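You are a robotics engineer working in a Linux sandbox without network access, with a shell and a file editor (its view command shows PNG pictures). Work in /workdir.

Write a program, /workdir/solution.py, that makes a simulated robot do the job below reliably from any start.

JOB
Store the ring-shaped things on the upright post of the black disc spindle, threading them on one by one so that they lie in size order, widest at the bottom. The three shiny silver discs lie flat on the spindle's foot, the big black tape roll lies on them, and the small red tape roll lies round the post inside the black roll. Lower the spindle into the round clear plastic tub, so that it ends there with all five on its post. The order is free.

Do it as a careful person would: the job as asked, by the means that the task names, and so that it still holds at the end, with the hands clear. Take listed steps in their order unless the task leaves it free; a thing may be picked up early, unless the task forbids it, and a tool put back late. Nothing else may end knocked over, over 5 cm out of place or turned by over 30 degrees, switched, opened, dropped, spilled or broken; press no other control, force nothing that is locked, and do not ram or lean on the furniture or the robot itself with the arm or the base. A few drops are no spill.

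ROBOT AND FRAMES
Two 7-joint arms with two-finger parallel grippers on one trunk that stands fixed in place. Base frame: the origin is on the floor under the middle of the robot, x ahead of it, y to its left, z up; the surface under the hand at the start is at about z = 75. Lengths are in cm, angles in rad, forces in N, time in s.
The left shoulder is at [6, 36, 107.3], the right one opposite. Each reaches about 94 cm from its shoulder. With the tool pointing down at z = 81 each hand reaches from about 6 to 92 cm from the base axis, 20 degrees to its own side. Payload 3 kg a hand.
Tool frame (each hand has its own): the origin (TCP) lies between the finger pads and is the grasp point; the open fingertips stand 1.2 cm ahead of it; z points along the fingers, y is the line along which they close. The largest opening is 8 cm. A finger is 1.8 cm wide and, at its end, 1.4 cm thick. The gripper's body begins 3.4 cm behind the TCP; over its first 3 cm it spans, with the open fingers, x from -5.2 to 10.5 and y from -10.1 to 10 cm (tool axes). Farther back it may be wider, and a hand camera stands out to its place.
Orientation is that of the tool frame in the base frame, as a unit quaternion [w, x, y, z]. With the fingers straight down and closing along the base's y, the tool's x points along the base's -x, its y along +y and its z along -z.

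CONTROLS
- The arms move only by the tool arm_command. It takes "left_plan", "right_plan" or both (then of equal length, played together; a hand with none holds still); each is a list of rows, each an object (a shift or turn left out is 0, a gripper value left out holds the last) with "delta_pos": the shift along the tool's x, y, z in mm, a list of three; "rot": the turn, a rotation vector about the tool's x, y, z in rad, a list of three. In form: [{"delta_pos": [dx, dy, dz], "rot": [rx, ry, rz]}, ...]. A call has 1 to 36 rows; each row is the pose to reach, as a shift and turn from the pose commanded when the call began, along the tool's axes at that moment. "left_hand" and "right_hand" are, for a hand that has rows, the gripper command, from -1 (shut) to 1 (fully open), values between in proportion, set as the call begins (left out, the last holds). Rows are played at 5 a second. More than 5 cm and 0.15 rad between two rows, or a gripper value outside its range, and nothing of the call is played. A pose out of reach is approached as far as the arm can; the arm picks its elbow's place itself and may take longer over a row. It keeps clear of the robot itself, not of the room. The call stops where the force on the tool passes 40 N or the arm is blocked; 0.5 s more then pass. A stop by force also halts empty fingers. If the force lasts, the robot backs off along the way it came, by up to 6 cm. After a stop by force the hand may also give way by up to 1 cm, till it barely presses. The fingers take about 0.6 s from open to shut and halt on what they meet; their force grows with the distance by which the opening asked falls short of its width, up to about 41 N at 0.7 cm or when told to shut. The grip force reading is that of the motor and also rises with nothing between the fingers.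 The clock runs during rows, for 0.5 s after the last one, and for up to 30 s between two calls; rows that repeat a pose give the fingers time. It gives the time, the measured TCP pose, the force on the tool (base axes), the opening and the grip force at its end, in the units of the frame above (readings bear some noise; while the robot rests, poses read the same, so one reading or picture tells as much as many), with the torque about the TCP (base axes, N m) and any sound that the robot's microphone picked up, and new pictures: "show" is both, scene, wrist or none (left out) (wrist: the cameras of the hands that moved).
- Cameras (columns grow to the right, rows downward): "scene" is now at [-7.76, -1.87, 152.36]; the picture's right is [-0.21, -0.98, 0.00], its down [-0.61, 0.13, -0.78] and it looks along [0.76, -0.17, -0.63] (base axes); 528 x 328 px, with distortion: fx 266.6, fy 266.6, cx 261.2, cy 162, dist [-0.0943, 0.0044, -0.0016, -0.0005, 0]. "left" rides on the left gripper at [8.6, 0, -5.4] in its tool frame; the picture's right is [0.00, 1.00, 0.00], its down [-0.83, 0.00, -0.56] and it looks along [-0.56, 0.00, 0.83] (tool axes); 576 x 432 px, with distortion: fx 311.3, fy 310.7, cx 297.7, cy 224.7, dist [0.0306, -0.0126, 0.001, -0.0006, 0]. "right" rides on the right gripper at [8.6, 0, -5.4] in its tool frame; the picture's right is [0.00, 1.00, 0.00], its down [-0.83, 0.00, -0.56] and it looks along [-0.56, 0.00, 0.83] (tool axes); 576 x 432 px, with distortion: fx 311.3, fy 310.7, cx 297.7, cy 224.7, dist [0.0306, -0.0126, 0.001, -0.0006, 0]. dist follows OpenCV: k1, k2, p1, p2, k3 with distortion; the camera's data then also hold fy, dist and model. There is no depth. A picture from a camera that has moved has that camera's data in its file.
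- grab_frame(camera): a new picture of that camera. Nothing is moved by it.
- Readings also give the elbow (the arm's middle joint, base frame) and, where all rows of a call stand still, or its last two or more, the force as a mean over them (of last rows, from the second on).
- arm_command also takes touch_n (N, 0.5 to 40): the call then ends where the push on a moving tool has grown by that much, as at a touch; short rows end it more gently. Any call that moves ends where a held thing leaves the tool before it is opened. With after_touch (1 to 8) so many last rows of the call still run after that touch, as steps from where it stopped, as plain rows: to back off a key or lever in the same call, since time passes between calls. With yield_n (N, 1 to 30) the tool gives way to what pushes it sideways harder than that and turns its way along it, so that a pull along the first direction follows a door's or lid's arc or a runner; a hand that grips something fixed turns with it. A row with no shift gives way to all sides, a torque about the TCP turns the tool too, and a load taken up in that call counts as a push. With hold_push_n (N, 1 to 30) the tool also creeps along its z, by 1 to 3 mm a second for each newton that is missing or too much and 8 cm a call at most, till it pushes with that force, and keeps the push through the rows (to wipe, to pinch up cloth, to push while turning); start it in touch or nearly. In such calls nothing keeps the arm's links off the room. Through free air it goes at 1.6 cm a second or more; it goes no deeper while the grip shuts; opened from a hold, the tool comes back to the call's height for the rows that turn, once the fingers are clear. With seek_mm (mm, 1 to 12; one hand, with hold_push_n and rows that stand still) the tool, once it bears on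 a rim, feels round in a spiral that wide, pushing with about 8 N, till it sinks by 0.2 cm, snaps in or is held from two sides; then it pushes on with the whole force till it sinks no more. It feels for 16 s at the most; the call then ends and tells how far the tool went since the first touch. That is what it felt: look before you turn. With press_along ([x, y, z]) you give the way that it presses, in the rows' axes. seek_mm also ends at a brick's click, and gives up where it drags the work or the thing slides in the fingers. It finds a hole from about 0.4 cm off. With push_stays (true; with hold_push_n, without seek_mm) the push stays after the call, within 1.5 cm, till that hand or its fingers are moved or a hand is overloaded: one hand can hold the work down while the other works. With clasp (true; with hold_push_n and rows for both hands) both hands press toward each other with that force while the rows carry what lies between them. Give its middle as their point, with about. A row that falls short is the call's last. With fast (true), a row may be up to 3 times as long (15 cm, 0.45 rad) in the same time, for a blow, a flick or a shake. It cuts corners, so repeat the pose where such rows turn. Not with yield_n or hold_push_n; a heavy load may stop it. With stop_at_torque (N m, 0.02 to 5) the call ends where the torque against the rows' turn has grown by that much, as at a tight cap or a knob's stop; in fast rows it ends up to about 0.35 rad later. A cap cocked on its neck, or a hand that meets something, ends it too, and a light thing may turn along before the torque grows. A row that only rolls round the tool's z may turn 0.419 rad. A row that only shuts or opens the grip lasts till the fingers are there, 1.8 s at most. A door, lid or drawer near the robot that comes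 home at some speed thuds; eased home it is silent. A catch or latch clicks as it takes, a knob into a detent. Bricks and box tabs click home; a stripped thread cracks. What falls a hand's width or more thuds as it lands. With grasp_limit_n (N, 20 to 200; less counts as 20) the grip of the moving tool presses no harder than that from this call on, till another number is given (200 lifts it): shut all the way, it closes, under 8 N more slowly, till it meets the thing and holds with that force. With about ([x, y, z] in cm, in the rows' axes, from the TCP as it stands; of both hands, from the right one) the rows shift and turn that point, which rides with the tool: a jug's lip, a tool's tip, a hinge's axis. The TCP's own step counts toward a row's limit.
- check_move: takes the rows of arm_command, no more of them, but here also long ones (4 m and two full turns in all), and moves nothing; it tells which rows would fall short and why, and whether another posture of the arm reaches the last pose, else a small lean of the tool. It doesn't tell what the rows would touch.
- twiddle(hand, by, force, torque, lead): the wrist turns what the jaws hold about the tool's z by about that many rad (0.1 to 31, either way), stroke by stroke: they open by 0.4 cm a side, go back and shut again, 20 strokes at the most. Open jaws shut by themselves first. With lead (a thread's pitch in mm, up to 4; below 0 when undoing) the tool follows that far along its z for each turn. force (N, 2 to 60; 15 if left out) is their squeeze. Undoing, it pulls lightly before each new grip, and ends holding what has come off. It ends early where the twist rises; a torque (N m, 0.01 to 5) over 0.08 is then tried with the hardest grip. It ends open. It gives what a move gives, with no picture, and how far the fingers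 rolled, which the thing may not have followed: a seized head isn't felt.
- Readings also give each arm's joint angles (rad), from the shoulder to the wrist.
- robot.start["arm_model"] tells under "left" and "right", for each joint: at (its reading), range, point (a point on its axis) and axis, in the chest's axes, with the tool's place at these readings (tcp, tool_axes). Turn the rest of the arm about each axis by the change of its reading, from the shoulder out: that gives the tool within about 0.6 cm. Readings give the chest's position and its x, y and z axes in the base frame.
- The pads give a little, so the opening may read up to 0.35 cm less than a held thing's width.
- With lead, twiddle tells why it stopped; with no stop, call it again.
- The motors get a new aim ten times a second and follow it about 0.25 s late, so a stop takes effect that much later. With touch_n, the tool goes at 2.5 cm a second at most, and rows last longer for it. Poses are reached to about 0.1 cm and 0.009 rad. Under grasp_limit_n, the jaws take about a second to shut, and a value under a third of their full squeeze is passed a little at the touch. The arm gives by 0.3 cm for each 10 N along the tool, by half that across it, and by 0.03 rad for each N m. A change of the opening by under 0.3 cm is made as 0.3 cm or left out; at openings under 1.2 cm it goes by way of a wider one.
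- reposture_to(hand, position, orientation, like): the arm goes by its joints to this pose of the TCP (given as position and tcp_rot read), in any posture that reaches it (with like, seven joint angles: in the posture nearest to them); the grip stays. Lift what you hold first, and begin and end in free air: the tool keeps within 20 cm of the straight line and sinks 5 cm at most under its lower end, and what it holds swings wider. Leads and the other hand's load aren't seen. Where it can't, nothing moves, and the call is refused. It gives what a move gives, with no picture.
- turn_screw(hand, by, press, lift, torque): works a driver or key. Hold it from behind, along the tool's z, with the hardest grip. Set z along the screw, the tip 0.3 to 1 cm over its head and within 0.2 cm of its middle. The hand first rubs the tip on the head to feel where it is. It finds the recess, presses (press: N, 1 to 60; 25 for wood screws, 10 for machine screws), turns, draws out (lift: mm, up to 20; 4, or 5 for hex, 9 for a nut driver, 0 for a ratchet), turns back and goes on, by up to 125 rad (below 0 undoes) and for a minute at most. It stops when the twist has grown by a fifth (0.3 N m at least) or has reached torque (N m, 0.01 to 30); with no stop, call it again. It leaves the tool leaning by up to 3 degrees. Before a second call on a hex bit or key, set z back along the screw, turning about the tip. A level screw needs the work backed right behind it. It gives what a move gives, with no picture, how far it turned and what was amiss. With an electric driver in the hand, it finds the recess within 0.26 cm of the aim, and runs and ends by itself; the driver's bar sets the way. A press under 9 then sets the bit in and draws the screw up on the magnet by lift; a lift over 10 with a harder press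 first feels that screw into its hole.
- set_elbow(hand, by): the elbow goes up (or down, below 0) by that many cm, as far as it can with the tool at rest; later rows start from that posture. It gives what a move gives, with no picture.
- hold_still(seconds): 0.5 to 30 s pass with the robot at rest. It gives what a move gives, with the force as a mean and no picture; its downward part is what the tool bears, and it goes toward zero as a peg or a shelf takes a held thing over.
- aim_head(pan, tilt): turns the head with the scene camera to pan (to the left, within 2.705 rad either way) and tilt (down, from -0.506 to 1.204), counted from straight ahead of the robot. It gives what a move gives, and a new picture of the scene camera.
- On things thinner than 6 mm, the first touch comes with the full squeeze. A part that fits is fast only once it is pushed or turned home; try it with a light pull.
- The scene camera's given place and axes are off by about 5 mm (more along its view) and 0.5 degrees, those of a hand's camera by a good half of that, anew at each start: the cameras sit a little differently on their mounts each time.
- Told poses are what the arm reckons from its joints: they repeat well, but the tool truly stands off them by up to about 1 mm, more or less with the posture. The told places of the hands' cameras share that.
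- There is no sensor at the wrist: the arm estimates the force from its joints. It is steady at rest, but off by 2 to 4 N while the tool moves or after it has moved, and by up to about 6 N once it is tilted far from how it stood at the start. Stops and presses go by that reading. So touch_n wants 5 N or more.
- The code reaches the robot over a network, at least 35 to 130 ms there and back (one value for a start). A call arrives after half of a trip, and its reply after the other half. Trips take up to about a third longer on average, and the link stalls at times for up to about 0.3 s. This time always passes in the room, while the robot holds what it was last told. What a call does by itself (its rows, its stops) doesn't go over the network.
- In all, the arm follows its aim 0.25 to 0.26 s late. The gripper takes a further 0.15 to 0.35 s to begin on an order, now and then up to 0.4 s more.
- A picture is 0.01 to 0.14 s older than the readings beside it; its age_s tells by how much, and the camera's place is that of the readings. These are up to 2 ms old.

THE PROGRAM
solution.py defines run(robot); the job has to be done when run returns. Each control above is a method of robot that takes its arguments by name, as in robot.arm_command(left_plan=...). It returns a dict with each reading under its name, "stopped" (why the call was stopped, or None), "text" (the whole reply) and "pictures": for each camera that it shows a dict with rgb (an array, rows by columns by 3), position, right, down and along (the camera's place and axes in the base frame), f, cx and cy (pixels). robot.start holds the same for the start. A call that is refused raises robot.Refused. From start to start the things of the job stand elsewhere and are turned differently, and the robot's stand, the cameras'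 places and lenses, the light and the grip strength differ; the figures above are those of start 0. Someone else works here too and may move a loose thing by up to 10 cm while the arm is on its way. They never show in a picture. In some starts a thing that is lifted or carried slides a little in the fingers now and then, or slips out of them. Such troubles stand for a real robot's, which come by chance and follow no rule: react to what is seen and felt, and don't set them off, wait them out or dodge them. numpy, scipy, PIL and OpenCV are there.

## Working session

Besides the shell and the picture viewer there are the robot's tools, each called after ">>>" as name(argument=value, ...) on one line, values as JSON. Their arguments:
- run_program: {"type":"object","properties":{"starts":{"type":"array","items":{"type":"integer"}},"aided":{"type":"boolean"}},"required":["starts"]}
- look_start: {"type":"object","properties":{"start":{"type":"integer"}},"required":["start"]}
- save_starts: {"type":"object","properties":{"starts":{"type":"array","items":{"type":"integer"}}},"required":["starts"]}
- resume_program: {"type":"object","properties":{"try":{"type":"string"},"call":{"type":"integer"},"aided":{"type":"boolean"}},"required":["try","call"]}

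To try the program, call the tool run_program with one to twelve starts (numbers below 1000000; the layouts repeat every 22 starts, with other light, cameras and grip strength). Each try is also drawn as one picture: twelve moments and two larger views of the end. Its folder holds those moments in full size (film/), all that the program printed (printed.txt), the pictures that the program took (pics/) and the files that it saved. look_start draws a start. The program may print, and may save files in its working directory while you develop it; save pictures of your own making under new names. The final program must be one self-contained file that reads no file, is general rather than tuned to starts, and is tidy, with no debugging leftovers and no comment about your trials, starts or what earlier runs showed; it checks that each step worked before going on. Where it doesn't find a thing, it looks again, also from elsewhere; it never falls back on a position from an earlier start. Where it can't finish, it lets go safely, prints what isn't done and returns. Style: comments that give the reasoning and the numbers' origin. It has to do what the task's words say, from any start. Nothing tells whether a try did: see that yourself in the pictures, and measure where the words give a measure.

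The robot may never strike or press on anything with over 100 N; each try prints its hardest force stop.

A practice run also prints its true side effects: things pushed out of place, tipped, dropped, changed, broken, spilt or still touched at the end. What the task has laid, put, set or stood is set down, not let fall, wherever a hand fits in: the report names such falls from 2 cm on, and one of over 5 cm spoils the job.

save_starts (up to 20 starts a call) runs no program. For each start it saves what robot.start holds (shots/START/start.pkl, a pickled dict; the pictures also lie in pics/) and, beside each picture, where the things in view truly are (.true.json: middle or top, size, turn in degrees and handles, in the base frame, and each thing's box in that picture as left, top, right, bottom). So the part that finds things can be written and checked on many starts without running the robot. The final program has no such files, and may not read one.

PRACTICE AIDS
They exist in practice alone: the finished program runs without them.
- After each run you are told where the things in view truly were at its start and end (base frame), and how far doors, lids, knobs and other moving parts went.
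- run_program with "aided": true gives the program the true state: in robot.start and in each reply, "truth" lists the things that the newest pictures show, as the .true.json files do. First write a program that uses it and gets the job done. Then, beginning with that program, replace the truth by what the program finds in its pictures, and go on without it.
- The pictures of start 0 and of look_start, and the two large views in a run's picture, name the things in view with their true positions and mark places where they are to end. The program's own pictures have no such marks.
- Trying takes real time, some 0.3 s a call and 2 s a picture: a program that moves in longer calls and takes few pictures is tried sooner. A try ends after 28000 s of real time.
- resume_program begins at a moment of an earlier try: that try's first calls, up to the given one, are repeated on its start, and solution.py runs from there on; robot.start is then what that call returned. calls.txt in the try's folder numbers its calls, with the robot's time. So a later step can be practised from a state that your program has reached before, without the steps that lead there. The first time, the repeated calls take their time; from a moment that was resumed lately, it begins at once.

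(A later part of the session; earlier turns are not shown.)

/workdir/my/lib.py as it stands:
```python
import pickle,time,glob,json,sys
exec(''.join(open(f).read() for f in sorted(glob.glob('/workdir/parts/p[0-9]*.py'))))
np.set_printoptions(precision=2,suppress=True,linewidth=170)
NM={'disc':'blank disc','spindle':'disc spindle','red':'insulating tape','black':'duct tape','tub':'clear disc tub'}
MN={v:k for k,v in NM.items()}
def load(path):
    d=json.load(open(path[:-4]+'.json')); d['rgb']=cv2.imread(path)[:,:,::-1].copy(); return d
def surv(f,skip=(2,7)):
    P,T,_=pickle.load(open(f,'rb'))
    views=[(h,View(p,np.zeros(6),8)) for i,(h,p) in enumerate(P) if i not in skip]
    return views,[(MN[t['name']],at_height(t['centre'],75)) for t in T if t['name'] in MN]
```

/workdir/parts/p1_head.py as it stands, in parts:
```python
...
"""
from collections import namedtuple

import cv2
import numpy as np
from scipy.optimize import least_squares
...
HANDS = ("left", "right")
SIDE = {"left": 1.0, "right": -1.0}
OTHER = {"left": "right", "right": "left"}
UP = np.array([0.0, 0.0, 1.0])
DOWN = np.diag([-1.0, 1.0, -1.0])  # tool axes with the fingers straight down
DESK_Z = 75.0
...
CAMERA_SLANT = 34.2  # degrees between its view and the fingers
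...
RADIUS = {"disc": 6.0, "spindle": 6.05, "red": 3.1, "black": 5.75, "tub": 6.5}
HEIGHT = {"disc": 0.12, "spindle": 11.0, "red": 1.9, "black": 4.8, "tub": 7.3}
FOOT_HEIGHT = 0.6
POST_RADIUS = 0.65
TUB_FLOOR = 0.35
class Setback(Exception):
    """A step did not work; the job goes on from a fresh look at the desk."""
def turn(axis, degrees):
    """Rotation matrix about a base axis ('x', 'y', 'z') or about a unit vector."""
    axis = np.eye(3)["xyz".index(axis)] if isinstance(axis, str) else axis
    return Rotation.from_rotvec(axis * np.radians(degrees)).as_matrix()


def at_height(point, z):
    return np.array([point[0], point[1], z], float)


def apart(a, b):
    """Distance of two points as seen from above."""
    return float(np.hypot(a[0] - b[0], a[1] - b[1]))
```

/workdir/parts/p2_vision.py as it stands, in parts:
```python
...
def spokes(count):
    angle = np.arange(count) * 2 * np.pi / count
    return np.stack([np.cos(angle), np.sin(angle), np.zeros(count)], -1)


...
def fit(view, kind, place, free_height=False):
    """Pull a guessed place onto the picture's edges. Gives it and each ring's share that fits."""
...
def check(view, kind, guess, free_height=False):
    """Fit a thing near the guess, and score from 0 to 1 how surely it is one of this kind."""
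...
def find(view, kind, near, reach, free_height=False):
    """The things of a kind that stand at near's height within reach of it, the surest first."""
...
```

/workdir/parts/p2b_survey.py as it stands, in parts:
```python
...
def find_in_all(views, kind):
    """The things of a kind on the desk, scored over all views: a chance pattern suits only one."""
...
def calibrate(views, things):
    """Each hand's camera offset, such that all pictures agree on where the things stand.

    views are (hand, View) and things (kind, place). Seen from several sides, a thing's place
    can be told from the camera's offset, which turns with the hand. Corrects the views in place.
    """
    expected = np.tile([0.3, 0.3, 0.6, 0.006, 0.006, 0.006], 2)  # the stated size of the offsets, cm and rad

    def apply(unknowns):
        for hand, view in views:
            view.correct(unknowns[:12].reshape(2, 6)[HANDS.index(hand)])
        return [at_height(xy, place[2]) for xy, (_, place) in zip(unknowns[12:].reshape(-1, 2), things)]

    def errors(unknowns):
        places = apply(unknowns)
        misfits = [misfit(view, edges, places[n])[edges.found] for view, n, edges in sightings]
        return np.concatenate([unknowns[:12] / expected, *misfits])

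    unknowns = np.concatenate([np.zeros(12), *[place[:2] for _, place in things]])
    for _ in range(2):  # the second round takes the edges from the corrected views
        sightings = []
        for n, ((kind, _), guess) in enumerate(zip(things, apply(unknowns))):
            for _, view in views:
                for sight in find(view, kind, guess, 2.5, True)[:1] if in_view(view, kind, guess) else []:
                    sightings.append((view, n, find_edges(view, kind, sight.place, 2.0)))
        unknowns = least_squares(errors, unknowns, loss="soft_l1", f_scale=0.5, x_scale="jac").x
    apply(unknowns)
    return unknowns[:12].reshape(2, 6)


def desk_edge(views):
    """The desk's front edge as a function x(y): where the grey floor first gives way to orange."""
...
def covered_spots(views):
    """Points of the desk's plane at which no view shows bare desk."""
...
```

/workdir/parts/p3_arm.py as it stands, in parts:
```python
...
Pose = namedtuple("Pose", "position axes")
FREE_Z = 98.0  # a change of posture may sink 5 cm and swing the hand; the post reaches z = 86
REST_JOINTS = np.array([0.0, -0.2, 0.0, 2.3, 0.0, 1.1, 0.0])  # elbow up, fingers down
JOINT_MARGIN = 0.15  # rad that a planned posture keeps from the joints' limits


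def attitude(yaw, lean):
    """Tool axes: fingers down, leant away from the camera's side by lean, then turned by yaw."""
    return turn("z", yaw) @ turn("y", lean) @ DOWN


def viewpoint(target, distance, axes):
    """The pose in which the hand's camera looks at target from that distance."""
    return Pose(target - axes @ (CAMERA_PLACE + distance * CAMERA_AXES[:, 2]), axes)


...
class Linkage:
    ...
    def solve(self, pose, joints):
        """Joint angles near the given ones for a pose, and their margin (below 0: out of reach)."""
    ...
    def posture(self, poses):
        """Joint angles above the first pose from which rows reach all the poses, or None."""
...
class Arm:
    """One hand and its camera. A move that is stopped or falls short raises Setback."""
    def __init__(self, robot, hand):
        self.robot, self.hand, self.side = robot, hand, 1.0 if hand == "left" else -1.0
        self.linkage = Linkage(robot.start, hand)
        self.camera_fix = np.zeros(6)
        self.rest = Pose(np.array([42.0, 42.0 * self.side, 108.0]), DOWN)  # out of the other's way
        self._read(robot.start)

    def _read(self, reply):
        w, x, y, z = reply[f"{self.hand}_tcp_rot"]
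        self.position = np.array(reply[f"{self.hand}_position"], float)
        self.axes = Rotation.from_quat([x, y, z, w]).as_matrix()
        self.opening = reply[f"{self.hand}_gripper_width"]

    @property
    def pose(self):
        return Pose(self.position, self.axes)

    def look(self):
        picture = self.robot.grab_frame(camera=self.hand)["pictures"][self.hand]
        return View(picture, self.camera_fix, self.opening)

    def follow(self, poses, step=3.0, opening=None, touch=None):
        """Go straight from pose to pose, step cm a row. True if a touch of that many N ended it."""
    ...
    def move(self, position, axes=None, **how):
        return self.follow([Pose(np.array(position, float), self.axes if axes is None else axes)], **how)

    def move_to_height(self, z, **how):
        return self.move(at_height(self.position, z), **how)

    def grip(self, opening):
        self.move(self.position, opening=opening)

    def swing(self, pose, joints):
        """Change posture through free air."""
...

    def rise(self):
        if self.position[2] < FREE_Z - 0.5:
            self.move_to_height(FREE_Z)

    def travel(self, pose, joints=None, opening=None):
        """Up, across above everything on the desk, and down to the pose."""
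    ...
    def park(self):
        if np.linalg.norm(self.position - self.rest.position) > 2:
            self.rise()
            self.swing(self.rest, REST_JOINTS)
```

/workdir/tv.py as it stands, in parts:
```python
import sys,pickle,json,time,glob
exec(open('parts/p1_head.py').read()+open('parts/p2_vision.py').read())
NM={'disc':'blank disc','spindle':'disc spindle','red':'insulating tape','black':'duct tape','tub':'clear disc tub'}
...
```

```bash
cd /workdir && python - <<'E'
s=open('parts/p1_head.py').read()
s=s.replace('''from collections import namedtuple
''','''from collections import namedtuple
from dataclasses import dataclass
from itertools import permutations, product
''').replace('''SIDE = {"left": 1.0, "right": -1.0}
OTHER = {"left": "right", "right": "left"}
''','').replace('''FOOT_HEIGHT = 0.6''','''NAME = {"disc": "disc", "spindle": "spindle", "red": "red roll", "black": "black roll", "tub": "tub"}
DISC_COUNT = 3
FOOT_HEIGHT = 0.6''')
open('parts/p1_head.py','w').write(s)
s=open('parts/p2b_survey.py').read()
s=s.replace('''    apply(unknowns)
    return unknowns[:12].reshape(2, 6)''','''    return unknowns[:12].reshape(2, 6), apply(unknowns)''')
s=s.replace('''"""Each hand's camera offset, such that all pictures agree on where the things stand.''','''"""Each hand's camera offset and the things' places, such that all pictures agree.''')
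open('parts/p2b_survey.py','w').write(s)
s=open('parts/p3_arm.py').read()
s=s.replace('''        self._read(robot.start)
''','''        self.way_out = []  # poses that lead from beside the desk back into free air
        self.trail = None  # the poses gone through since a thing was taken; None with empty fingers
        self.loose_opening = 8.0
        self._read(robot.start)
''')
s=s.replace('''        self.opening = reply[f"{self.hand}_gripper_width"]
''','''        self.opening = reply[f"{self.hand}_gripper_width"]
        if self.trail is not None:
            self.trail.append(self.pose)
''')
s=s.replace('''    def grip(self, opening):
        self.move(self.position, opening=opening)
''','''    def take(self, width, loose_opening):
        """Shut the fingers on a thing of that width; they open to loose_opening to let it go."""
        self.move(self.position, opening=0.0)
        self.trail, self.loose_opening = [self.pose], loose_opening
        if abs(self.opening - width) > 0.5:  # the pads give by up to 0.35 cm
            raise Setback(f"the {self.hand} fingers shut to {self.opening} cm, not {width}")

    def release(self):
        self.trail = None
        self.move(self.position, opening=self.loose_opening)

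    def put_back(self):
        """Take what the hand holds back the way it came, which is known to be clear, and let go."""
        if self.trail is not None:
            self.follow(self.trail[::-1], step=0.5, touch=GUARD)
            self.release()
''')
s=s.replace('''    def rise(self):
        if self''','''    def rise(self):
        while self.way_out:
            self.follow([self.way_out.pop()])
        if self''')
s=s.replace('''JOINT_MARGIN = 0.15  # rad that a planned posture keeps from the joints' limits
''','''SIDE_JOINTS = np.array([1.45, 0.87, -0.21, 2.26, -1.83, 1.41, -1.55])  # elbow out, fingers level
JOINT_MARGIN = 0.2  # rad that a planned posture keeps from the joints' limits
FEEL, GUARD = 5.0, 8.0  # N: the lightest touch that the arm can tell, and one clear of its drift
''')
open('parts/p3_arm.py','w').write(s)
E
cat > parts/p4_desk.py <<'E'

# --------------------------------------------------------------------------------------------
# Planning: where things can go on the desk, and how much room a hand has.
# --------------------------------------------------------------------------------------------

# Distances of a thing's middle behind the desk's edge.
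DISC_INSET = 3.0  # the disc overhangs by 3 cm: room for the lower finger, and far from tipping
STAND_INSET = 6.3  # the foot is wholly on the desk and the hand's body 2.8 cm in front of it
SIDE_REACH = 24.0  # farther from the middle, a level hand's wrist comes too near its shoulder
STAND_REACH = 12.0  # both hands reach a spindle this far from the middle
ELBOW_ROOM = 0.8  # gap that a sliding disc keeps from other things


@dataclass(eq=False)
class Thing:
    kind: str
    place: np.ndarray


def hand_points(opening):
    """Points on the outside of fingers, body, camera and wrist, in tool axes."""
    half = opening / 2
    fingers = [(x, s * (half + y), z) for x in (-0.9, 0.9) for s in (-1, 1) for y, z in ((1.5, 1.2), (2.6, -2.2))]
    body = [(s * x, y, z) for s in (-1, 1) for y in np.linspace(-10, 10, 9) for x, z in ((2, -3.4), (3.2, -9))]
    bulges = [(x, y, z) for y in (-2, 2) for x, z in ((-5.2, -4.2), (-5.2, -8), (-5, -16), (9, -4.7), (10.9, -6.7))]
    return np.array(fingers + body + bulges)


def way_is_free(starts, ends, others):
    """Whether a disc can slide straight from starts to ends (arrays) past the (radius, place)s."""
    way = ends - starts
    free = np.ones(way.shape[:-1], bool)
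    for radius, place in others:
        offset = at_height(place, DESK_Z) - starts
        share = ((offset * way).sum(-1) / ((way * way).sum(-1) + 1e-9)).clip(0, 1)
        # A disc that already lies too near may still move away.
        least = np.minimum(radius + RADIUS["disc"] + ELBOW_ROOM, np.linalg.norm(offset, axis=-1) - 0.1)
        free &= np.linalg.norm(offset - share[..., None] * way, axis=-1) >= least
    return free


class Desk:
    """What a survey showed: the edge, the job's things and the spots where other things stand."""

    def __init__(self, edge, things, covered):
        self.edge, self.things = edge, things
        self.spindle, self.red, self.black, self.tub = (
            next((thing for thing in things if thing.kind == kind), None) for kind in ("spindle", "red", "black", "tub"))
        foreign = covered[:, 0] > edge(covered[:, 1]) + 4
        for thing in things:
            foreign &= np.linalg.norm(covered - thing.place[:2], axis=1) > RADIUS[thing.kind] + 2.5
        self.clutter = covered[foreign]
        self.pickups = np.array([self.behind_edge(y, DISC_INSET) for y in np.arange(1 - SIDE_REACH, SIDE_REACH)])
        spots = [self.behind_edge(y, inset) for y in np.arange(-44, 45, 2.0) for inset in np.arange(4, 21, 2.0)]
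        self.parking = np.array([spot for spot in spots if self.clutter_gap(spot[None]) > RADIUS["disc"] + 1])

    @property
    def discs(self):
        return [thing for thing in self.things if thing.kind == "disc"]

    def behind_edge(self, y, inset):
        return np.array([self.edge(y) + inset, y, DESK_Z])

    def inset(self, place):
        return place[0] - self.edge(place[1])

    def clutter_gap(self, points):
        return np.linalg.norm(points[:, None, :2] - self.clutter, axis=2).min(initial=99.0)

    def off_post(self, thing):
        return apart(thing.place, self.spindle.place)

    def is_round_post(self, thing):
        return thing is not None and self.off_post(thing) < RADIUS[thing.kind] / 2

    def spindle_is_at_edge(self):
        return abs(self.inset(self.spindle.place) - STAND_INSET) < 1.0 and abs(self.spindle.place[1]) < STAND_REACH + 2

    def can_take(self, disc):
        return -1.5 < self.inset(disc.place) - DISC_INSET < 0.6 and abs(disc.place[1]) < SIDE_REACH

    def plan_stand(self):
        """A place for the spindle at the edge, and the slides (disc, goal) that must clear it."""
        best = np.inf, None, None
        goals = np.vstack([self.pickups, self.parking])
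        # Costs are cm of sliding; a disc that is left out of a level hand's reach needs about 25 more.
        later = np.r_[np.zeros(len(self.pickups)), np.full(len(self.parking), 25.0)]
        for y, order in product(np.arange(-STAND_REACH, STAND_REACH + 1), permutations(self.discs)):
            stand = self.behind_edge(y, STAND_INSET)
            gap = min([apart(t.place, stand) - RADIUS[t.kind] - RADIUS["spindle"]
                       for t in (self.red, self.black, self.tub) if t is not None], default=99.0)
            cost, slides = 0.4 * abs(y) + max(0.0, 5 - gap) ** 2 if gap > 1 else np.inf, []
            places = {thing: thing.place for thing in self.things}
            for disc in order:
                others = [(RADIUS[thing.kind], place) for thing, place in places.items() if thing is not disc]
                fits = way_is_free(disc.place, goals, others) & (np.linalg.norm(goals - stand, axis=1) > 13.8)
                costs = np.where(fits, 5 + np.linalg.norm(goals - disc.place, axis=1) + later, np.inf)
                staying = np.inf if apart(disc.place, stand) < 12.9 else 0.0 if self.can_take(disc) else 25.0
                cost += min(staying, costs.min())
                if costs.min() < staying:
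                    places[disc] = goals[costs.argmin()]
                    slides.append((disc, places[disc]))
            if cost < best[0]:
                best = cost, stand, slides
        if best[1] is None:
            raise Setback("there is no room for the spindle at the desk's edge")
        return best[1:]

    def plan_fetch(self):
        """The next slide (disc, goal) on a disc's shortest way to the edge, by one corner at most."""
        best = np.inf, None, None
        for disc in self.discs:
            others = [(RADIUS[thing.kind] + 0.5 * (thing is self.spindle), thing.place)
                      for thing in self.things if thing is not disc]
            corners = np.vstack([self.pickups, self.parking])
            corners = corners[way_is_free(disc.place, corners, others)][:, None]
            onward = np.linalg.norm(self.pickups - corners, axis=2)
            costs = np.linalg.norm(corners - disc.place, axis=2) + onward + 10 * (onward > 0)
            costs = np.where(way_is_free(corners, self.pickups, others), costs, np.inf).min(1)
            if costs.min(initial=np.inf) < best[0]:
                best = costs.min(), disc, corners[costs.argmin(), 0]
        if best[1] is None:
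            raise Setback("no disc has a free way to the desk's edge")
        return best[1:]

    def crowding(self, pose, opening, handled):
        """A cost that grows as a hand in this pose comes within 4 cm of things it does not handle."""
        points = pose.position + hand_points(opening) @ pose.axes.T
        gap = 4.0
        for thing in self.things:
            if thing not in handled and thing.kind != "disc":
                radius = POST_RADIUS if thing is self.spindle else RADIUS[thing.kind]
                beside = np.linalg.norm(points[:, :2] - thing.place[:2], axis=1) - radius
                gap = min(gap, np.maximum(beside, points[:, 2] - thing.place[2] - HEIGHT[thing.kind]).min())
        low = points[points[:, 2] < DESK_Z + 9]  # other things may be as tall as the carton
        return (4 - gap) ** 2 + 50 * (gap < 0.8) + max(0.0, 4 - self.clutter_gap(low)) ** 2

E
cat > parts/p5_job.py <<'E'

# --------------------------------------------------------------------------------------------
# The job
# --------------------------------------------------------------------------------------------

# Views of the left half of the desk (mirrored for the right): x and y looked at, distance, yaw
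# and lean. All are steep, as the desk glares at low angles; the spread of yaws calibrates.
OVERVIEWS = [(62, 8, 33, 90, 34), (62, 25, 42, 0, 15), (62, 38, 36, -60, 34), (62, 20, 30, -170, 40)]
MORE_OVERVIEWS = [(52, 0, 36, 60, 30), (72, 15, 38, 30, 25), (66, 52, 38, 0, 25), (50, 35, 34, -100, 34)]
SLIDE_LEAN = 20.0  # upright fingertips chatter and lose the disc; leant ones drag it smoothly
ROLL_LEAN = 46.0  # the post then passes between the hand's body and its camera
DISC_PITCH = 8.0  # lifts a level hand's wrist clear of the robot's mounting plate
DISC_HOLD = 5.5  # from the TCP to the disc's middle: the pads cover 1.7 cm of its rim
POST_HOLD = 9.0  # the post is held this high: its top stays 1.4 cm short of the hand's body
POST_TOP = DESK_Z + HEIGHT["spindle"]
# How a roll is held: the red one across, the black one, wider than the jaws, by its wall.
# aside and height place the TCP; off_centre is how far off the post the roll may end.
RollGrip = namedtuple("RollGrip", "aside height width opening loose off_centre")
ROLL_GRIP = {"red": RollGrip(0.0, 1.7, 6.2, 8.0, 8.0, 0.4), "black": RollGrip(4.8, 4.3, 2.1, 4.0, 3.2, 0.3)}
MOST_STEPS, MOST_SETBACKS = 70, 15


def level_axes(arm, pitch):
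    """Fingers pointing ahead and closing vertically, with the camera toward the robot's middle."""
    return turn("y", pitch) @ np.array([[0, -arm.side, 0], [0, 0, -arm.side], [1, 0, 0]]).T


def roll_pose(kind, place, yaw, wall):
    """The pose that holds a roll; the lowest corner of the leant pads is 0.3 cm ahead of the TCP."""
    grip = ROLL_GRIP[kind]
    return Pose(place + turn("z", yaw) @ [0.3, wall * grip.aside, grip.height], attitude(yaw, ROLL_LEAN))


def raised(pose, height):
    return Pose(pose.position + height * UP, pose.axes)


def locate(view, kind, near, reach=1.5, free_height=False):
    """The place of a thing that ought to be near."""
    sights = [s for s in find(view, kind, near, reach, free_height) if apart(s.place, near) < reach + 0.5]
    if not sights:
        raise Setback(f"the {NAME.get(kind, kind)} is not where it was expected")
    return sights[0].place


class Job:
    def __init__(self, robot):
        self.arms = [Arm(robot, hand) for hand in HANDS]
        self.desk = None
        self.threaded = 0
        self.setbacks = 0
        self.chance = np.random.default_rng(0)

    def other(self, arm):
        return self.arms[1 - self.arms.index(arm)]

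    @property
    def stack_z(self):
        """The height on which the rolls come to lie."""
        return self.desk.spindle.place[2] + FOOT_HEIGHT + self.threaded * HEIGHT["disc"]

    # ---- looking over the desk

    def take_overviews(self, overviews):
        views = []
        for arm in self.arms:
            self.other(arm).park()
            for x, y, distance, yaw, lean in overviews:
                target = np.array([x, y * arm.side, DESK_Z])
                arm.travel(viewpoint(target, distance, attitude(yaw * arm.side, lean)), opening=8.0)
                views.append((arm.hand, arm.look()))
        return views

    def recognise(self, views):
        """The job's things in the views, without the discs that are on the post."""
        things = {kind: Thing(kind, sights[0].place) for kind in ("spindle", "red", "black", "tub")
                  if (sights := find_in_all(views, kind))}
        if "black" in things:
            posts = [sight for view in views for sight in find(view, "post", things["black"].place, 3.0)[:1]]
            if len(posts) > 1:
                things["spindle"] = Thing("spindle", np.median([sight.place for sight in posts], 0))
        discs = [Thing("disc", sight.place) for sight in find_in_all(views, "disc")
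                 if "spindle" not in things or apart(sight.place, things["spindle"].place) > 4]
        return [*things.values(), *discs[:DISC_COUNT]]

    def survey(self):
        """Find everything anew, from further viewpoints if something is missing."""
        hand_views = []
        for overviews in (OVERVIEWS, MORE_OVERVIEWS):
            hand_views += self.take_overviews(overviews)
            views = [view for _, view in hand_views]
            things = self.recognise(views)
            if len(things) + self.threaded >= DISC_COUNT + 4:
                break
        if self.desk is None:
            fixes, places = calibrate(hand_views, [(thing.kind, thing.place) for thing in things])
            for arm, fix in zip(self.arms, fixes):
                arm.camera_fix = fix
            things = [Thing(thing.kind, place) for thing, place in zip(things, places)]
        self.desk = desk = Desk(desk_edge(views), things, covered_spots(views))
        if desk.spindle is None:
            raise Setback("no upright spindle was found")
        if desk.is_round_post(desk.tub):
            desk.spindle.place[2] += TUB_FLOOR
        for roll in filter(desk.is_round_post, (desk.red, desk.black)):
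            roll.place[2] = self.stack_z

    def approach(self, ways, opening, handled, hover):
        """Bring a hand over the first pose of the best way that it can go. Gives the arm and the way.

        ways are (cost, poses, ...). After setbacks chance has a say, so that no bad choice repeats.
        """
        options = []
        for way in ways:
            cost = way[0] + max(self.desk.crowding(pose, opening, handled) for pose in way[1])
            cost += 0.3 * self.setbacks * self.chance.random()
            middle = np.mean([pose.position[1] for pose in way[1]])
            options += [(cost + 0.5 * max(0.0, -arm.side * middle), arm, way) for arm in self.arms]
        for _, arm, way in sorted(options, key=lambda option: option[0]):
            joints = arm.linkage.posture(way[1])
            if joints is not None:
                self.other(arm).park()
                arm.travel(raised(way[1][0], hover), joints, opening)
                return arm, way
        raise Setback(f"no hand reaches the {NAME[handled[0].kind]}")

    # ---- the discs

    def slide(self, disc, goal):
        """Drag a disc to the goal with the shut fingertips on its middle."""
        def pressing(place, axes):
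            return Pose(place + HEIGHT["disc"] * UP - axes @ [-0.9, 0.0, 1.2], axes)  # the tips' low edge

        heading = (goal - disc.place) / np.linalg.norm(goal - disc.place)
        ways = [(1 - heading @ turn("z", yaw)[:, 0],
                 [pressing(place, attitude(yaw, SLIDE_LEAN)) for place in np.linspace(disc.place, goal, 4)])
                for yaw in range(60, 301, 15)]
        arm, (_, poses) = self.approach(ways, 0.0, [disc], hover=4.5)
        axes = poses[0].axes
        disc.place = locate(arm.look(), "disc", disc.place)
        for _ in range(3):
            contact = pressing(disc.place, axes)
            arm.follow([raised(contact, 1.2)], step=1.0, touch=GUARD)
            touched = arm.follow([raised(contact, -0.8)], step=0.2, touch=FEEL)
            if not touched or arm.position[2] > contact.position[2] + 0.8:
                raise Setback("the fingertips did not meet the disc at its height")
            depth = arm.position[2] - 0.25  # about 8 N more, from the arm's give
            arm.move_to_height(depth)
            arm.move(at_height(pressing(goal, axes).position, depth), step=0.7)
            arm.follow([raised(pressing(goal, axes), 4.5)])
            disc.place = locate(arm.look(), "disc", goal, reach=3.0)
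            if apart(disc.place, goal) < 0.5:
                return

    def watch_post(self, watcher):
        """Measure the spindle from straight above, by the post's own top where that shows well."""
        view, spindle = watcher.look(), self.desk.spindle
        spindle.place = locate(view, "spindle", spindle.place)
        top = check(view, "post", spindle.place)
        if self.threaded and top.score > 0.8 and apart(top.place, spindle.place) < 0.2:
            spindle.place = top.place
        return view

    def thread(self, disc):
        """Take an overhanging disc by its rim and lay it on the foot, with the other hand watching."""
        desk = self.desk
        holder = self.arms[0 if disc.place[1] > desk.spindle.place[1] else 1]
        watcher = self.other(holder)
        pitched = level_axes(holder, DISC_PITCH)
        # At this height the lower of the open fingers passes 0.5 cm under the disc.
        grasp_z, opening = DESK_Z + 1.9, 4.8

        watcher.park()
        holder.rise()
        entry = Pose(at_height(desk.behind_edge(15 * holder.side, 7.0), FREE_Z + 2), pitched)
        holder.swing(entry, holder.linkage.solve(entry, SIDE_JOINTS)[0])
        way_in = [Pose(at_height(desk.behind_edge(disc.place[1], -0.5), DESK_Z + 12), pitched),
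                  Pose(at_height(disc.place - [8, 0, 0], DESK_Z + 6), pitched)]
        holder.way_out = [entry]
        holder.follow(way_in, opening=opening)
        holder.way_out += way_in
        holder.move_to_height(grasp_z, step=1.5)

        overhead = attitude(90 * watcher.side, CAMERA_SLANT)
        halfway = 0.6 * desk.spindle.place + 0.4 * disc.place
        watcher.travel(viewpoint(halfway, 36.0, overhead), opening=8.0)
        view = watcher.look()
        disc.place = locate(view, "disc", disc.place)
        desk.spindle.place = locate(view, "spindle", desk.spindle.place)
        if not (desk.can_take(disc) and desk.spindle_is_at_edge()):
            raise Setback("the disc or the spindle has left its place at the edge")
        if holder.move(at_height(disc.place - [DISC_HOLD, 0, 0], grasp_z), step=1.0, touch=GUARD):
            raise Setback("the fingers met something on their way round the disc's rim")
        holder.take(HEIGHT["disc"], opening)

        self.enter_post(holder, watcher, overhead)
        self.lay_disc(holder)
        top = check(self.watch_post(watcher), "disc", at_height(desk.spindle.place, self.stack_z), True)
        if abs(top.place[2] - self.stack_z) > 0.8:
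            raise Setback("the disc does not lie flat on the foot")
        desk.things.remove(disc)
        self.threaded += 1
        watcher.park()
        holder.park()

    def enter_post(self, holder, watcher, overhead):
        """Bring the held disc's hole, which has only 0.1 cm of play, over the post's flat top."""
        level = level_axes(holder, 0.0)
        reach = np.array([DISC_HOLD, 0.0, 0.0])
        # After two misses, the aim goes round the measured place at 0.08 cm.
        for nudge in np.vstack([np.zeros((2, 3)), 0.08 * spokes(6)]):
            post = self.desk.spindle.place
            beside = post - reach + [0, 13 * holder.side, 0]  # from here the disc hides none of the foot
            holder.follow([Pose(at_height(holder.position, max(holder.position[2], DESK_Z + 2) + 1.5), holder.axes),
                           Pose(at_height(beside, POST_TOP + 1.5), level)], step=1.5)
            watcher.follow([viewpoint(post, 30.0, overhead)])
            self.watch_post(watcher)
            aim = at_height(self.desk.spindle.place, POST_TOP + 0.6) + nudge
            holder.follow([Pose(aim - reach + 0.9 * UP, level), Pose(aim - reach, level)], step=1.5)
            for _ in range(4):
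                middle = locate(watcher.look(), "disc", at_height(aim, holder.position[2]), 2.5, True)
                reach = at_height(middle - holder.position, 0.0)
                if apart(middle, aim) < 0.04:
                    break
                holder.move(aim - reach, level)
            if not holder.move_to_height(POST_TOP - 1.0, step=0.15, touch=FEEL):
                return
        raise Setback("the disc's hole did not find the post")

    def lay_disc(self, holder):
        """Follow the disc down the post, open the fingers a little and draw them out."""
        middle = at_height(self.desk.spindle.place, holder.position[2])
        reach, pitched = (middle - holder.position) @ holder.axes, level_axes(holder, DISC_PITCH)
        holder.loose_opening = 1.3  # a narrower opening is reached by way of a wider one
        # The lower finger reaches 1.7 cm under the TCP, and half the opening more when it opens.
        low = Pose(at_height(middle - pitched @ reach, self.stack_z + 2.45), pitched)
        if holder.follow([raised(low, 3.0), low], step=0.5, touch=GUARD):
            raise Setback("the disc stuck on the post")
        holder.release()
        holder.move(low.position - [3.0, 0, 0], step=0.5)
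        holder.way_out[1:] = [raised(holder.pose, 6.0)]

    # ---- the rolls

    def set_roll(self, roll):
        """Lay a roll on the discs, centred on the post; one that is round the post is only shifted."""
        desk, grip = self.desk, ROLL_GRIP[roll.kind]
        goal, shifting = at_height(desk.spindle.place, self.stack_z), desk.is_round_post(roll)
        ways = [(0.005 * abs(yaw - 180) + 0.01 * abs(twist),
                 [roll_pose(roll.kind, roll.place, yaw, wall), roll_pose(roll.kind, goal, yaw + twist, wall)], yaw, wall)
                for yaw in range(60, 301, 15) for twist in ((0,) if shifting else (0, -40, 40, -80, 80))
                for wall in ((-1, 1) if grip.aside else (0,))]
        handled = [roll, desk.spindle, *filter(desk.is_round_post, [desk.red])]
        arm, (_, (_, laying), yaw, wall) = self.approach(ways, grip.opening, handled, hover=4.0)
        roll.place = locate(arm.look(), roll.kind, roll.place)
        grasp = roll_pose(roll.kind, roll.place, yaw, wall)
        if arm.follow([raised(grasp, 3.0), grasp], step=0.5, touch=GUARD):
            raise Setback(f"the hand met something on its way to the {NAME[roll.kind]}")
        arm.take(grip.width, grip.loose)
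        hold = (roll.place - arm.position) @ arm.axes

        if shifting:
            arm.follow([raised(grasp, 0.5), raised(laying, 0.5)], step=0.5)
        else:
            clear = POST_TOP + 1.5 - goal[2]
            back = turn("z", 0) @ at_height(-laying.axes[:, 2], 0) * (2.0 if grip.aside else 0.0)
            over = Pose(laying.position + back + clear * UP, laying.axes)
            arm.follow([Pose(at_height(arm.position, over.position[2]), arm.axes), over], step=1.5)
            view = arm.look()  # it shows the roll as it now sits in the fingers, and the post through it
            held = locate(view, roll.kind, arm.position + arm.axes @ hold, 1.5, True)
            desk.spindle.place = locate(view, "post", desk.spindle.place, 1.0)
            goal = at_height(desk.spindle.place, self.stack_z)
            laying = Pose(arm.position + goal - held, arm.axes)
            arm.move(at_height(laying.position, arm.position[2]), step=1.0)
        self.set_down(arm, laying)
        arm.follow([raised(laying, 4.0)], step=1.0)
        roll.place = locate(arm.look(), roll.kind, goal)
        arm.follow([raised(laying, 12.0)], step=1.5)

    @staticmethod
    def set_down(arm, pose):
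        """Lower a held thing till it stands, and let go only if that is at the expected height."""
        if not arm.follow([raised(pose, 0.5)], step=0.5, touch=GUARD):
            arm.follow([raised(pose, -0.6)], step=0.2, touch=FEEL + 1)
        if arm.position[2] > pose.position[2] + 1.0:
            raise Setback("a thing that was being set down met something too early")
        arm.release()

    # ---- the spindle

    def take_spindle(self, goal, look):
        """Grip the post from above, with a hand that also reaches the goal."""
        desk = self.desk
        ways = [(0.005 * abs(yaw), [Pose(place + POST_HOLD * UP, attitude(yaw, 0)) for place in (desk.spindle.place, goal)])
                for yaw in range(-90, 91, 15)]
        arm, _ = self.approach(ways, 4.0, [desk.spindle, *filter(desk.is_round_post, desk.things), desk.tub], hover=5.0)
        desk.spindle.place = locate(arm.look(), look, desk.spindle.place)
        grasp = Pose(desk.spindle.place + POST_HOLD * UP, arm.axes)
        if arm.follow([raised(grasp, 4.0), grasp], step=0.5, touch=GUARD):
            raise Setback("the hand met something on its way to the post")
        arm.take(2 * POST_RADIUS, 4.0)
        return arm

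    def move_spindle(self, stand):
        arm = self.take_spindle(stand, "spindle")
        spindle, standing = self.desk.spindle, Pose(stand + POST_HOLD * UP, arm.axes)
        passed = [HEIGHT[thing.kind] for thing in self.desk.things if thing is not spindle
                  and not way_is_free(spindle.place, stand, [(RADIUS[thing.kind], thing.place)])]
        lift = 1.2 + max(passed, default=0.0)
        arm.follow([raised(arm.pose, lift), raised(standing, lift)], step=1.5)
        self.set_down(arm, standing)
        arm.follow([raised(standing, 5.0)], step=1.5)
        spindle.place = locate(arm.look(), "spindle", stand)

    def lower_into_tub(self):
        """The foot has under 0.2 cm of play in the tub, so it enters tilted, low edge first."""
        desk = self.desk
        viewer = self.arms[0 if desk.tub.place[1] > 0 else 1]
        self.other(viewer).park()
        viewer.travel(viewpoint(desk.tub.place, 30.0, attitude(0, 25)), opening=8.0)
        desk.tub.place = locate(viewer.look(), "tub", desk.tub.place)

        floor, rim = desk.tub.place + TUB_FLOOR * UP, desk.tub.place + HEIGHT["tub"] * UP
        arm = self.take_spindle(floor, "post" if desk.is_round_post(desk.black) else "spindle")
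        upright, across = arm.axes, arm.axes[:, 1]

        def carrying(aside, height, tilt):
            axes = turn(np.cross(UP, across), tilt) @ upright
            return Pose(rim + aside * across + height * UP - POST_HOLD * axes[:, 2], axes)

        over = carrying(-1.3, 2.5, 0)
        arm.follow([Pose(at_height(arm.position, over.position[2]), upright), over], step=1.5)
        # The low edge dips in well inside the rim and goes on to the wall, which centres the tub
        # on the foot from up to 0.45 cm off; only then the high edge follows.
        entry = [(-1.3, 1.2, 6), (-1.3, 0.25, 6), (0.0, 0.2, 6), (0.45, 0.1, 6), (0.55, -1.2, 6), (0.4, -1.6, 0)]
        if arm.follow([carrying(*point) for point in entry], step=0.2, touch=FEEL + 1):
            raise Setback("the spindle met the tub's rim")
        self.set_down(arm, carrying(0.4, TUB_FLOOR - HEIGHT["tub"], 0))
        arm.follow([raised(arm.pose, 10.0)], step=1.5)
        view = arm.look()
        desk.tub.place = locate(view, "tub", desk.tub.place)
        desk.spindle.place = locate(view, "post", desk.tub.place + TUB_FLOOR * UP)
        for roll in (desk.red, desk.black):
            roll.place = at_height(desk.spindle.place, self.stack_z)

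    # ---- the order of the steps

    def step(self):
        """Do what the state of the desk calls for next. False when nothing is left to do."""
        desk = self.desk
        if desk.is_round_post(desk.tub):
            return False
        rolls = [roll for roll in (desk.red, desk.black) if roll is not None]
        if desk.discs and not any(map(desk.is_round_post, rolls)):
            ready = [disc for disc in desk.discs if desk.can_take(disc) and desk.off_post(disc) > 12.2]
            if not desk.spindle_is_at_edge():
                stand, slides = desk.plan_stand()
                self.slide(*slides[0]) if slides else self.move_spindle(stand)
            elif ready:
                self.thread(min(ready, key=desk.off_post))
            else:
                self.slide(*desk.plan_fetch())
            return True
        for roll in [desk.black] if desk.is_round_post(desk.black) else rolls:
            if desk.off_post(roll) > ROLL_GRIP[roll.kind].off_centre:
                self.set_roll(roll)
                return True
        if desk.tub is not None:
            self.lower_into_tub()
        return desk.tub is not None

    def let_go(self):
        for arm in sorted(self.arms, key=lambda arm: len(arm.way_out)):  # a watching hand leaves first
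            arm.put_back()
            arm.park()


def run(robot):
    job = Job(robot)
    known = False
    for _ in range(MOST_STEPS):
        try:
            if not known:
                job.let_go()
                job.survey()
                known = True
            if not job.step():
                break
        except (Setback, robot.Refused) as trouble:
            print(f"Setback: {trouble}")
            known = False
            job.setbacks += 1
            if job.setbacks > MOST_SETBACKS:
                break
    job.let_go()
E
cat > parts/debug.py <<'E'


# ======== DEBUG ========
import time as _time, traceback as _tb
np.set_printoptions(precision=2, suppress=True, linewidth=200)
_MN={'blank disc':'disc','disc spindle':'spindle','insulating tape':'red','duct tape':'black','clear disc tub':'tub'}
_S={'truth':[], 'n':0}
class _Spy:
    def __init__(s,r): s.r=r; s.start=r.start; s.Refused=r.Refused
    def __getattr__(s,name):
        f=getattr(s.r,name)
        def g(**kw):
            _S['n']+=1
            rep=f(**kw)
            if name=='grab_frame': _S['truth']=[t for t in rep.get('truth',[]) if t['name'] in _MN]; return rep
            h=kw.get('hand') or ('left' if 'left_plan' in kw else 'right')
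            extra=[(k,rep[k]) for k in rep if k not in s.start and k not in('truth','taken')]
            print('    #%d %s %s p%s F%s w%s'%(_S['n'],name[:3],h[0],rep[h+'_position'],rep[h+'_wrist_force'],rep[h+'_gripper_width']),'TOUCH' if 'as was asked' in (rep['stopped'] or '') else rep['stopped'] or '',extra or '', np.array(rep[h+'_joint angles']) if name[:3]=='rep' else '')
            return rep
        return g
def _true(kind,p):
    T=[t for t in _S['truth'] if _MN[t['name']]==kind.replace('post','spindle')]
    if not T: return ''
    t=min(T,key=lambda t:np.linalg.norm(np.array(t['centre'][:2]+t['foot_top_z'][:1])-p))
    return 'true %s z%s tilt %s err %.2f'%(t['centre'][:2],t['foot_top_z'][0],t.get('tilt'),apart(t['centre'],p))
_locate=locate
def locate(view,kind,near,reach=1.5,free_height=False):
    try: p=_locate(view,kind,near,reach,free_height)
    except Setback:
        print('  MISS #%d'%_S['n'],kind,near,np.array(fit(view,kind,near,free_height)[1]),check(view,kind,near,free_height),_true(kind,near)); raise
    print('  see #%d'%_S['n'],kind,p,'moved %.2f score %.2f'%(apart(p,near),check(view,kind,p,free_height).score),_true(kind,p)); return p
def _wrap(name):
    f=getattr(Job,name)
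    def g(self,*a):
        print('STEP #%d'%_S['n'],name,*[(x.kind,x.place) if isinstance(x,Thing) else x for x in a if not isinstance(x,Arm) and np.size(x)<4],'cpu %.0f'%_time.process_time())
        r=f(self,*a)
        if name=='survey': print('  edge',self.desk.edge(np.array([-20,20])),[(t.kind,t.place.round(1).tolist()) for t in self.desk.things])
        return r
    setattr(Job,name,g)
for _n in ('survey','slide','thread','set_roll','move_spindle','lower_into_tub'): _wrap(_n)
_run=run
MOST_SETBACKS=5
def run(robot):
    _run(_Spy(robot))
E
cat > mk.sh <<'E'
#!/bin/sh
# mk.sh [d]: build solution.py from parts (d: with debug wrapper)
cd /workdir; cat parts/p1_head.py parts/p2_vision.py parts/p2b_survey.py parts/p3_arm.py parts/p4_desk.py parts/p5_job.py > solution.py
[ "$1" = d ] && cat parts/debug.py >> solution.py
python -c "import ast;ast.parse(open('/workdir/solution.py').read())"
E
chmod +x mk.sh; ./mk.sh d
cat > my/t7.py <<'E'
exec(open('my/lib.py').read())
rng=np.random.default_rng(0); bad=0;N=0;ns=[]
for s in range(22):
    al={}
    for c in ('scene','left','right'):
        for x in json.load(open(f'shots/{s}/pics/000_{c}.true.json'))['things']:
            if x['name'] in MN: al[x['name'],tuple(x['centre'])]=x
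    for rep in range(12):
        th=[Thing(MN[k[0]],at_height(k[1],75)) for k in al]
        xe=[t for t in th if t.kind=='spindle'][0].place[0]-19.6
        d=Desk(np.poly1d([xe]),th,np.zeros((0,2))); log=[]; when=rng.integers(0,4) if rep else -1
        try:
            for it in range(30):
                if it==when:
                    t=th[rng.integers(len(th))]
                    for _ in range(100):
                        p=t.place+spokes(36)[rng.integers(36)]*rng.uniform(5,10)
                        if 3<p[0]-xe<(22 if t.kind!='red' else 30) and all(apart(p,o.place)>RADIUS[t.kind]+RADIUS[o.kind] for o in th if o is not t): t.place=p; log.append(('MV',t.kind)); break
                if not d.discs: break
                ready=[x for x in d.discs if d.can_take(x) and d.off_post(x)>12.2]
                if not d.spindle_is_at_edge():
                    st,sl=d.plan_stand()
                    if not sl: d.spindle.place=st; log.append(f'S{st[1]:.0f}'); continue
                    x,g=sl[0]
                elif ready: x=min(ready,key=d.off_post); th.remove(x); log.append('T'); continue
                else: x,g=d.plan_fetch()
                log.append(f'{x.place[1]:.0f}>{g[0]-xe:.0f},{g[1]:.0f}'); x.place=g+np.r_[rng.normal(0,.15,2),0]
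            else: raise Setback('loop')
        except Setback as e:
            bad+=1; print('BAD',s,e,log[:8],[(t.kind,round(t.place[0]-xe),round(t.place[1])) for t in th])
        N+=1; ns.append(len(log))
        if rep==0: print(s,*log)
print(bad,N,max(ns))
E
time python my/t7.py
```

```text
0 30>3,23 9>3,10 -7>3,-17 S-3 T T T
BAD 0 there is no room for the spindle at the desk's edge ['30>3,23', ('MV', 'black')] [('disc', 3, 23), ('spindle', 20, 10), ('disc', 7, 9), ('disc', 7, -7), ('black', 18, -13), ('red', 22, 37), ('tub', 13, -29)]
1 9>3,17 -7>3,-10 S3 T T 29>3,23 T
2 26>3,23 4>3,10 -10>3,-17 S-3 T T T
3 26>3,23 -15>3,-19 -1>3,-4 S9 T T T
BAD 3 no disc has a free way to the desk's edge ['26>3,23', ('MV', 'tub'), '23>4,26', '-1>3,-2', '-15>3,-15', 'S11', 'T', 'T'] [('disc', 4, 26), ('spindle', 6, 11), ('black', 21, -18), ('red', 15, 39), ('tub', 10, -28)]
BAD 3 no disc has a free way to the desk's edge [('MV', 'tub'), '-1>3,-2', '-15>3,-15', 'S11', 'T', 'T'] [('disc', 11, 26), ('spindle', 6, 11), ('black', 21, -18), ('red', 15, 39), ('tub', 5, -29)]
4 -1>3,6 15>3,20 -17>3,-21 S-7 T T T
5 11>3,14 -3>3,-13 S0 T T 30>3,23 T
6 -7>3,-12 11>3,15 S2 T T 30>3,23 T
7 12>6,24 24>3,23 -2>3,-4 -17>3,-18 S9 T T T
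8 20>3,20 4>3,7 -15>3,-20 S-6 T T T
9 22>3,22 4>3,9 -12>3,-18 S-4 T T T
10 29>3,23 4>3,10 -12>3,-17 S-3 T T T
11 17>8,24 24>3,23 -1>3,-4 -17>3,-17 S9 T T T
12 4>3,10 22>3,23 -12>3,-17 S-3 T T T
13 26>3,23 -1>3,-4 -17>3,-17 S9 T T T
14 32>3,23 4>3,10 -12>3,-17 S-3 T T T
15 9>3,17 -7>3,-10 S3 T T 32>3,23 T
16 24>3,23 4>3,10 -10>3,-17 S-3 T T T
BAD 16 there is no room for the spindle at the desk's edge ['24>3,23', ('MV', 'tub')] [('disc', 3, 23), ('spindle', 20, 5), ('disc', 7, 4), ('disc', 5, -10), ('black', 20, -12), ('red', 23, 27), ('tub', 5, -29)]
17 4>3,10 32>3,23 -12>3,-17 S-3 T T T
18 7>3,16 -7>3,-11 S3 T T 29>3,23 T
BAD 18 there is no room for the spindle at the desk's edge [('MV', 'black')] [('disc', 8, 29), ('spindle', 20, 10), ('disc', 5, 7), ('disc', 7, -7), ('black', 18, -2), ('red', 22, 51), ('tub', 14, -23)]
19 4>3,10 22>3,23 -12>3,-17 S-3 T T T
20 24>3,23 -1>3,-4 -17>3,-17 S9 T T T
21 27>3,23 2>3,10 -12>3,-17 S-3 T T T
BAD 21 there is no room for the spindle at the desk's edge ['27>3,23', '2>3,10', ('MV', 'black')] [('disc', 3, 23), ('spindle', 20, 5), ('disc', 3, 10), ('disc', 7, -12), ('black', 18, -7), ('red', 25, 31), ('tub', 7, -32)]
6 264 10
real	3m43.900s
user	3m33.173s
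sys	0m0.192s
```

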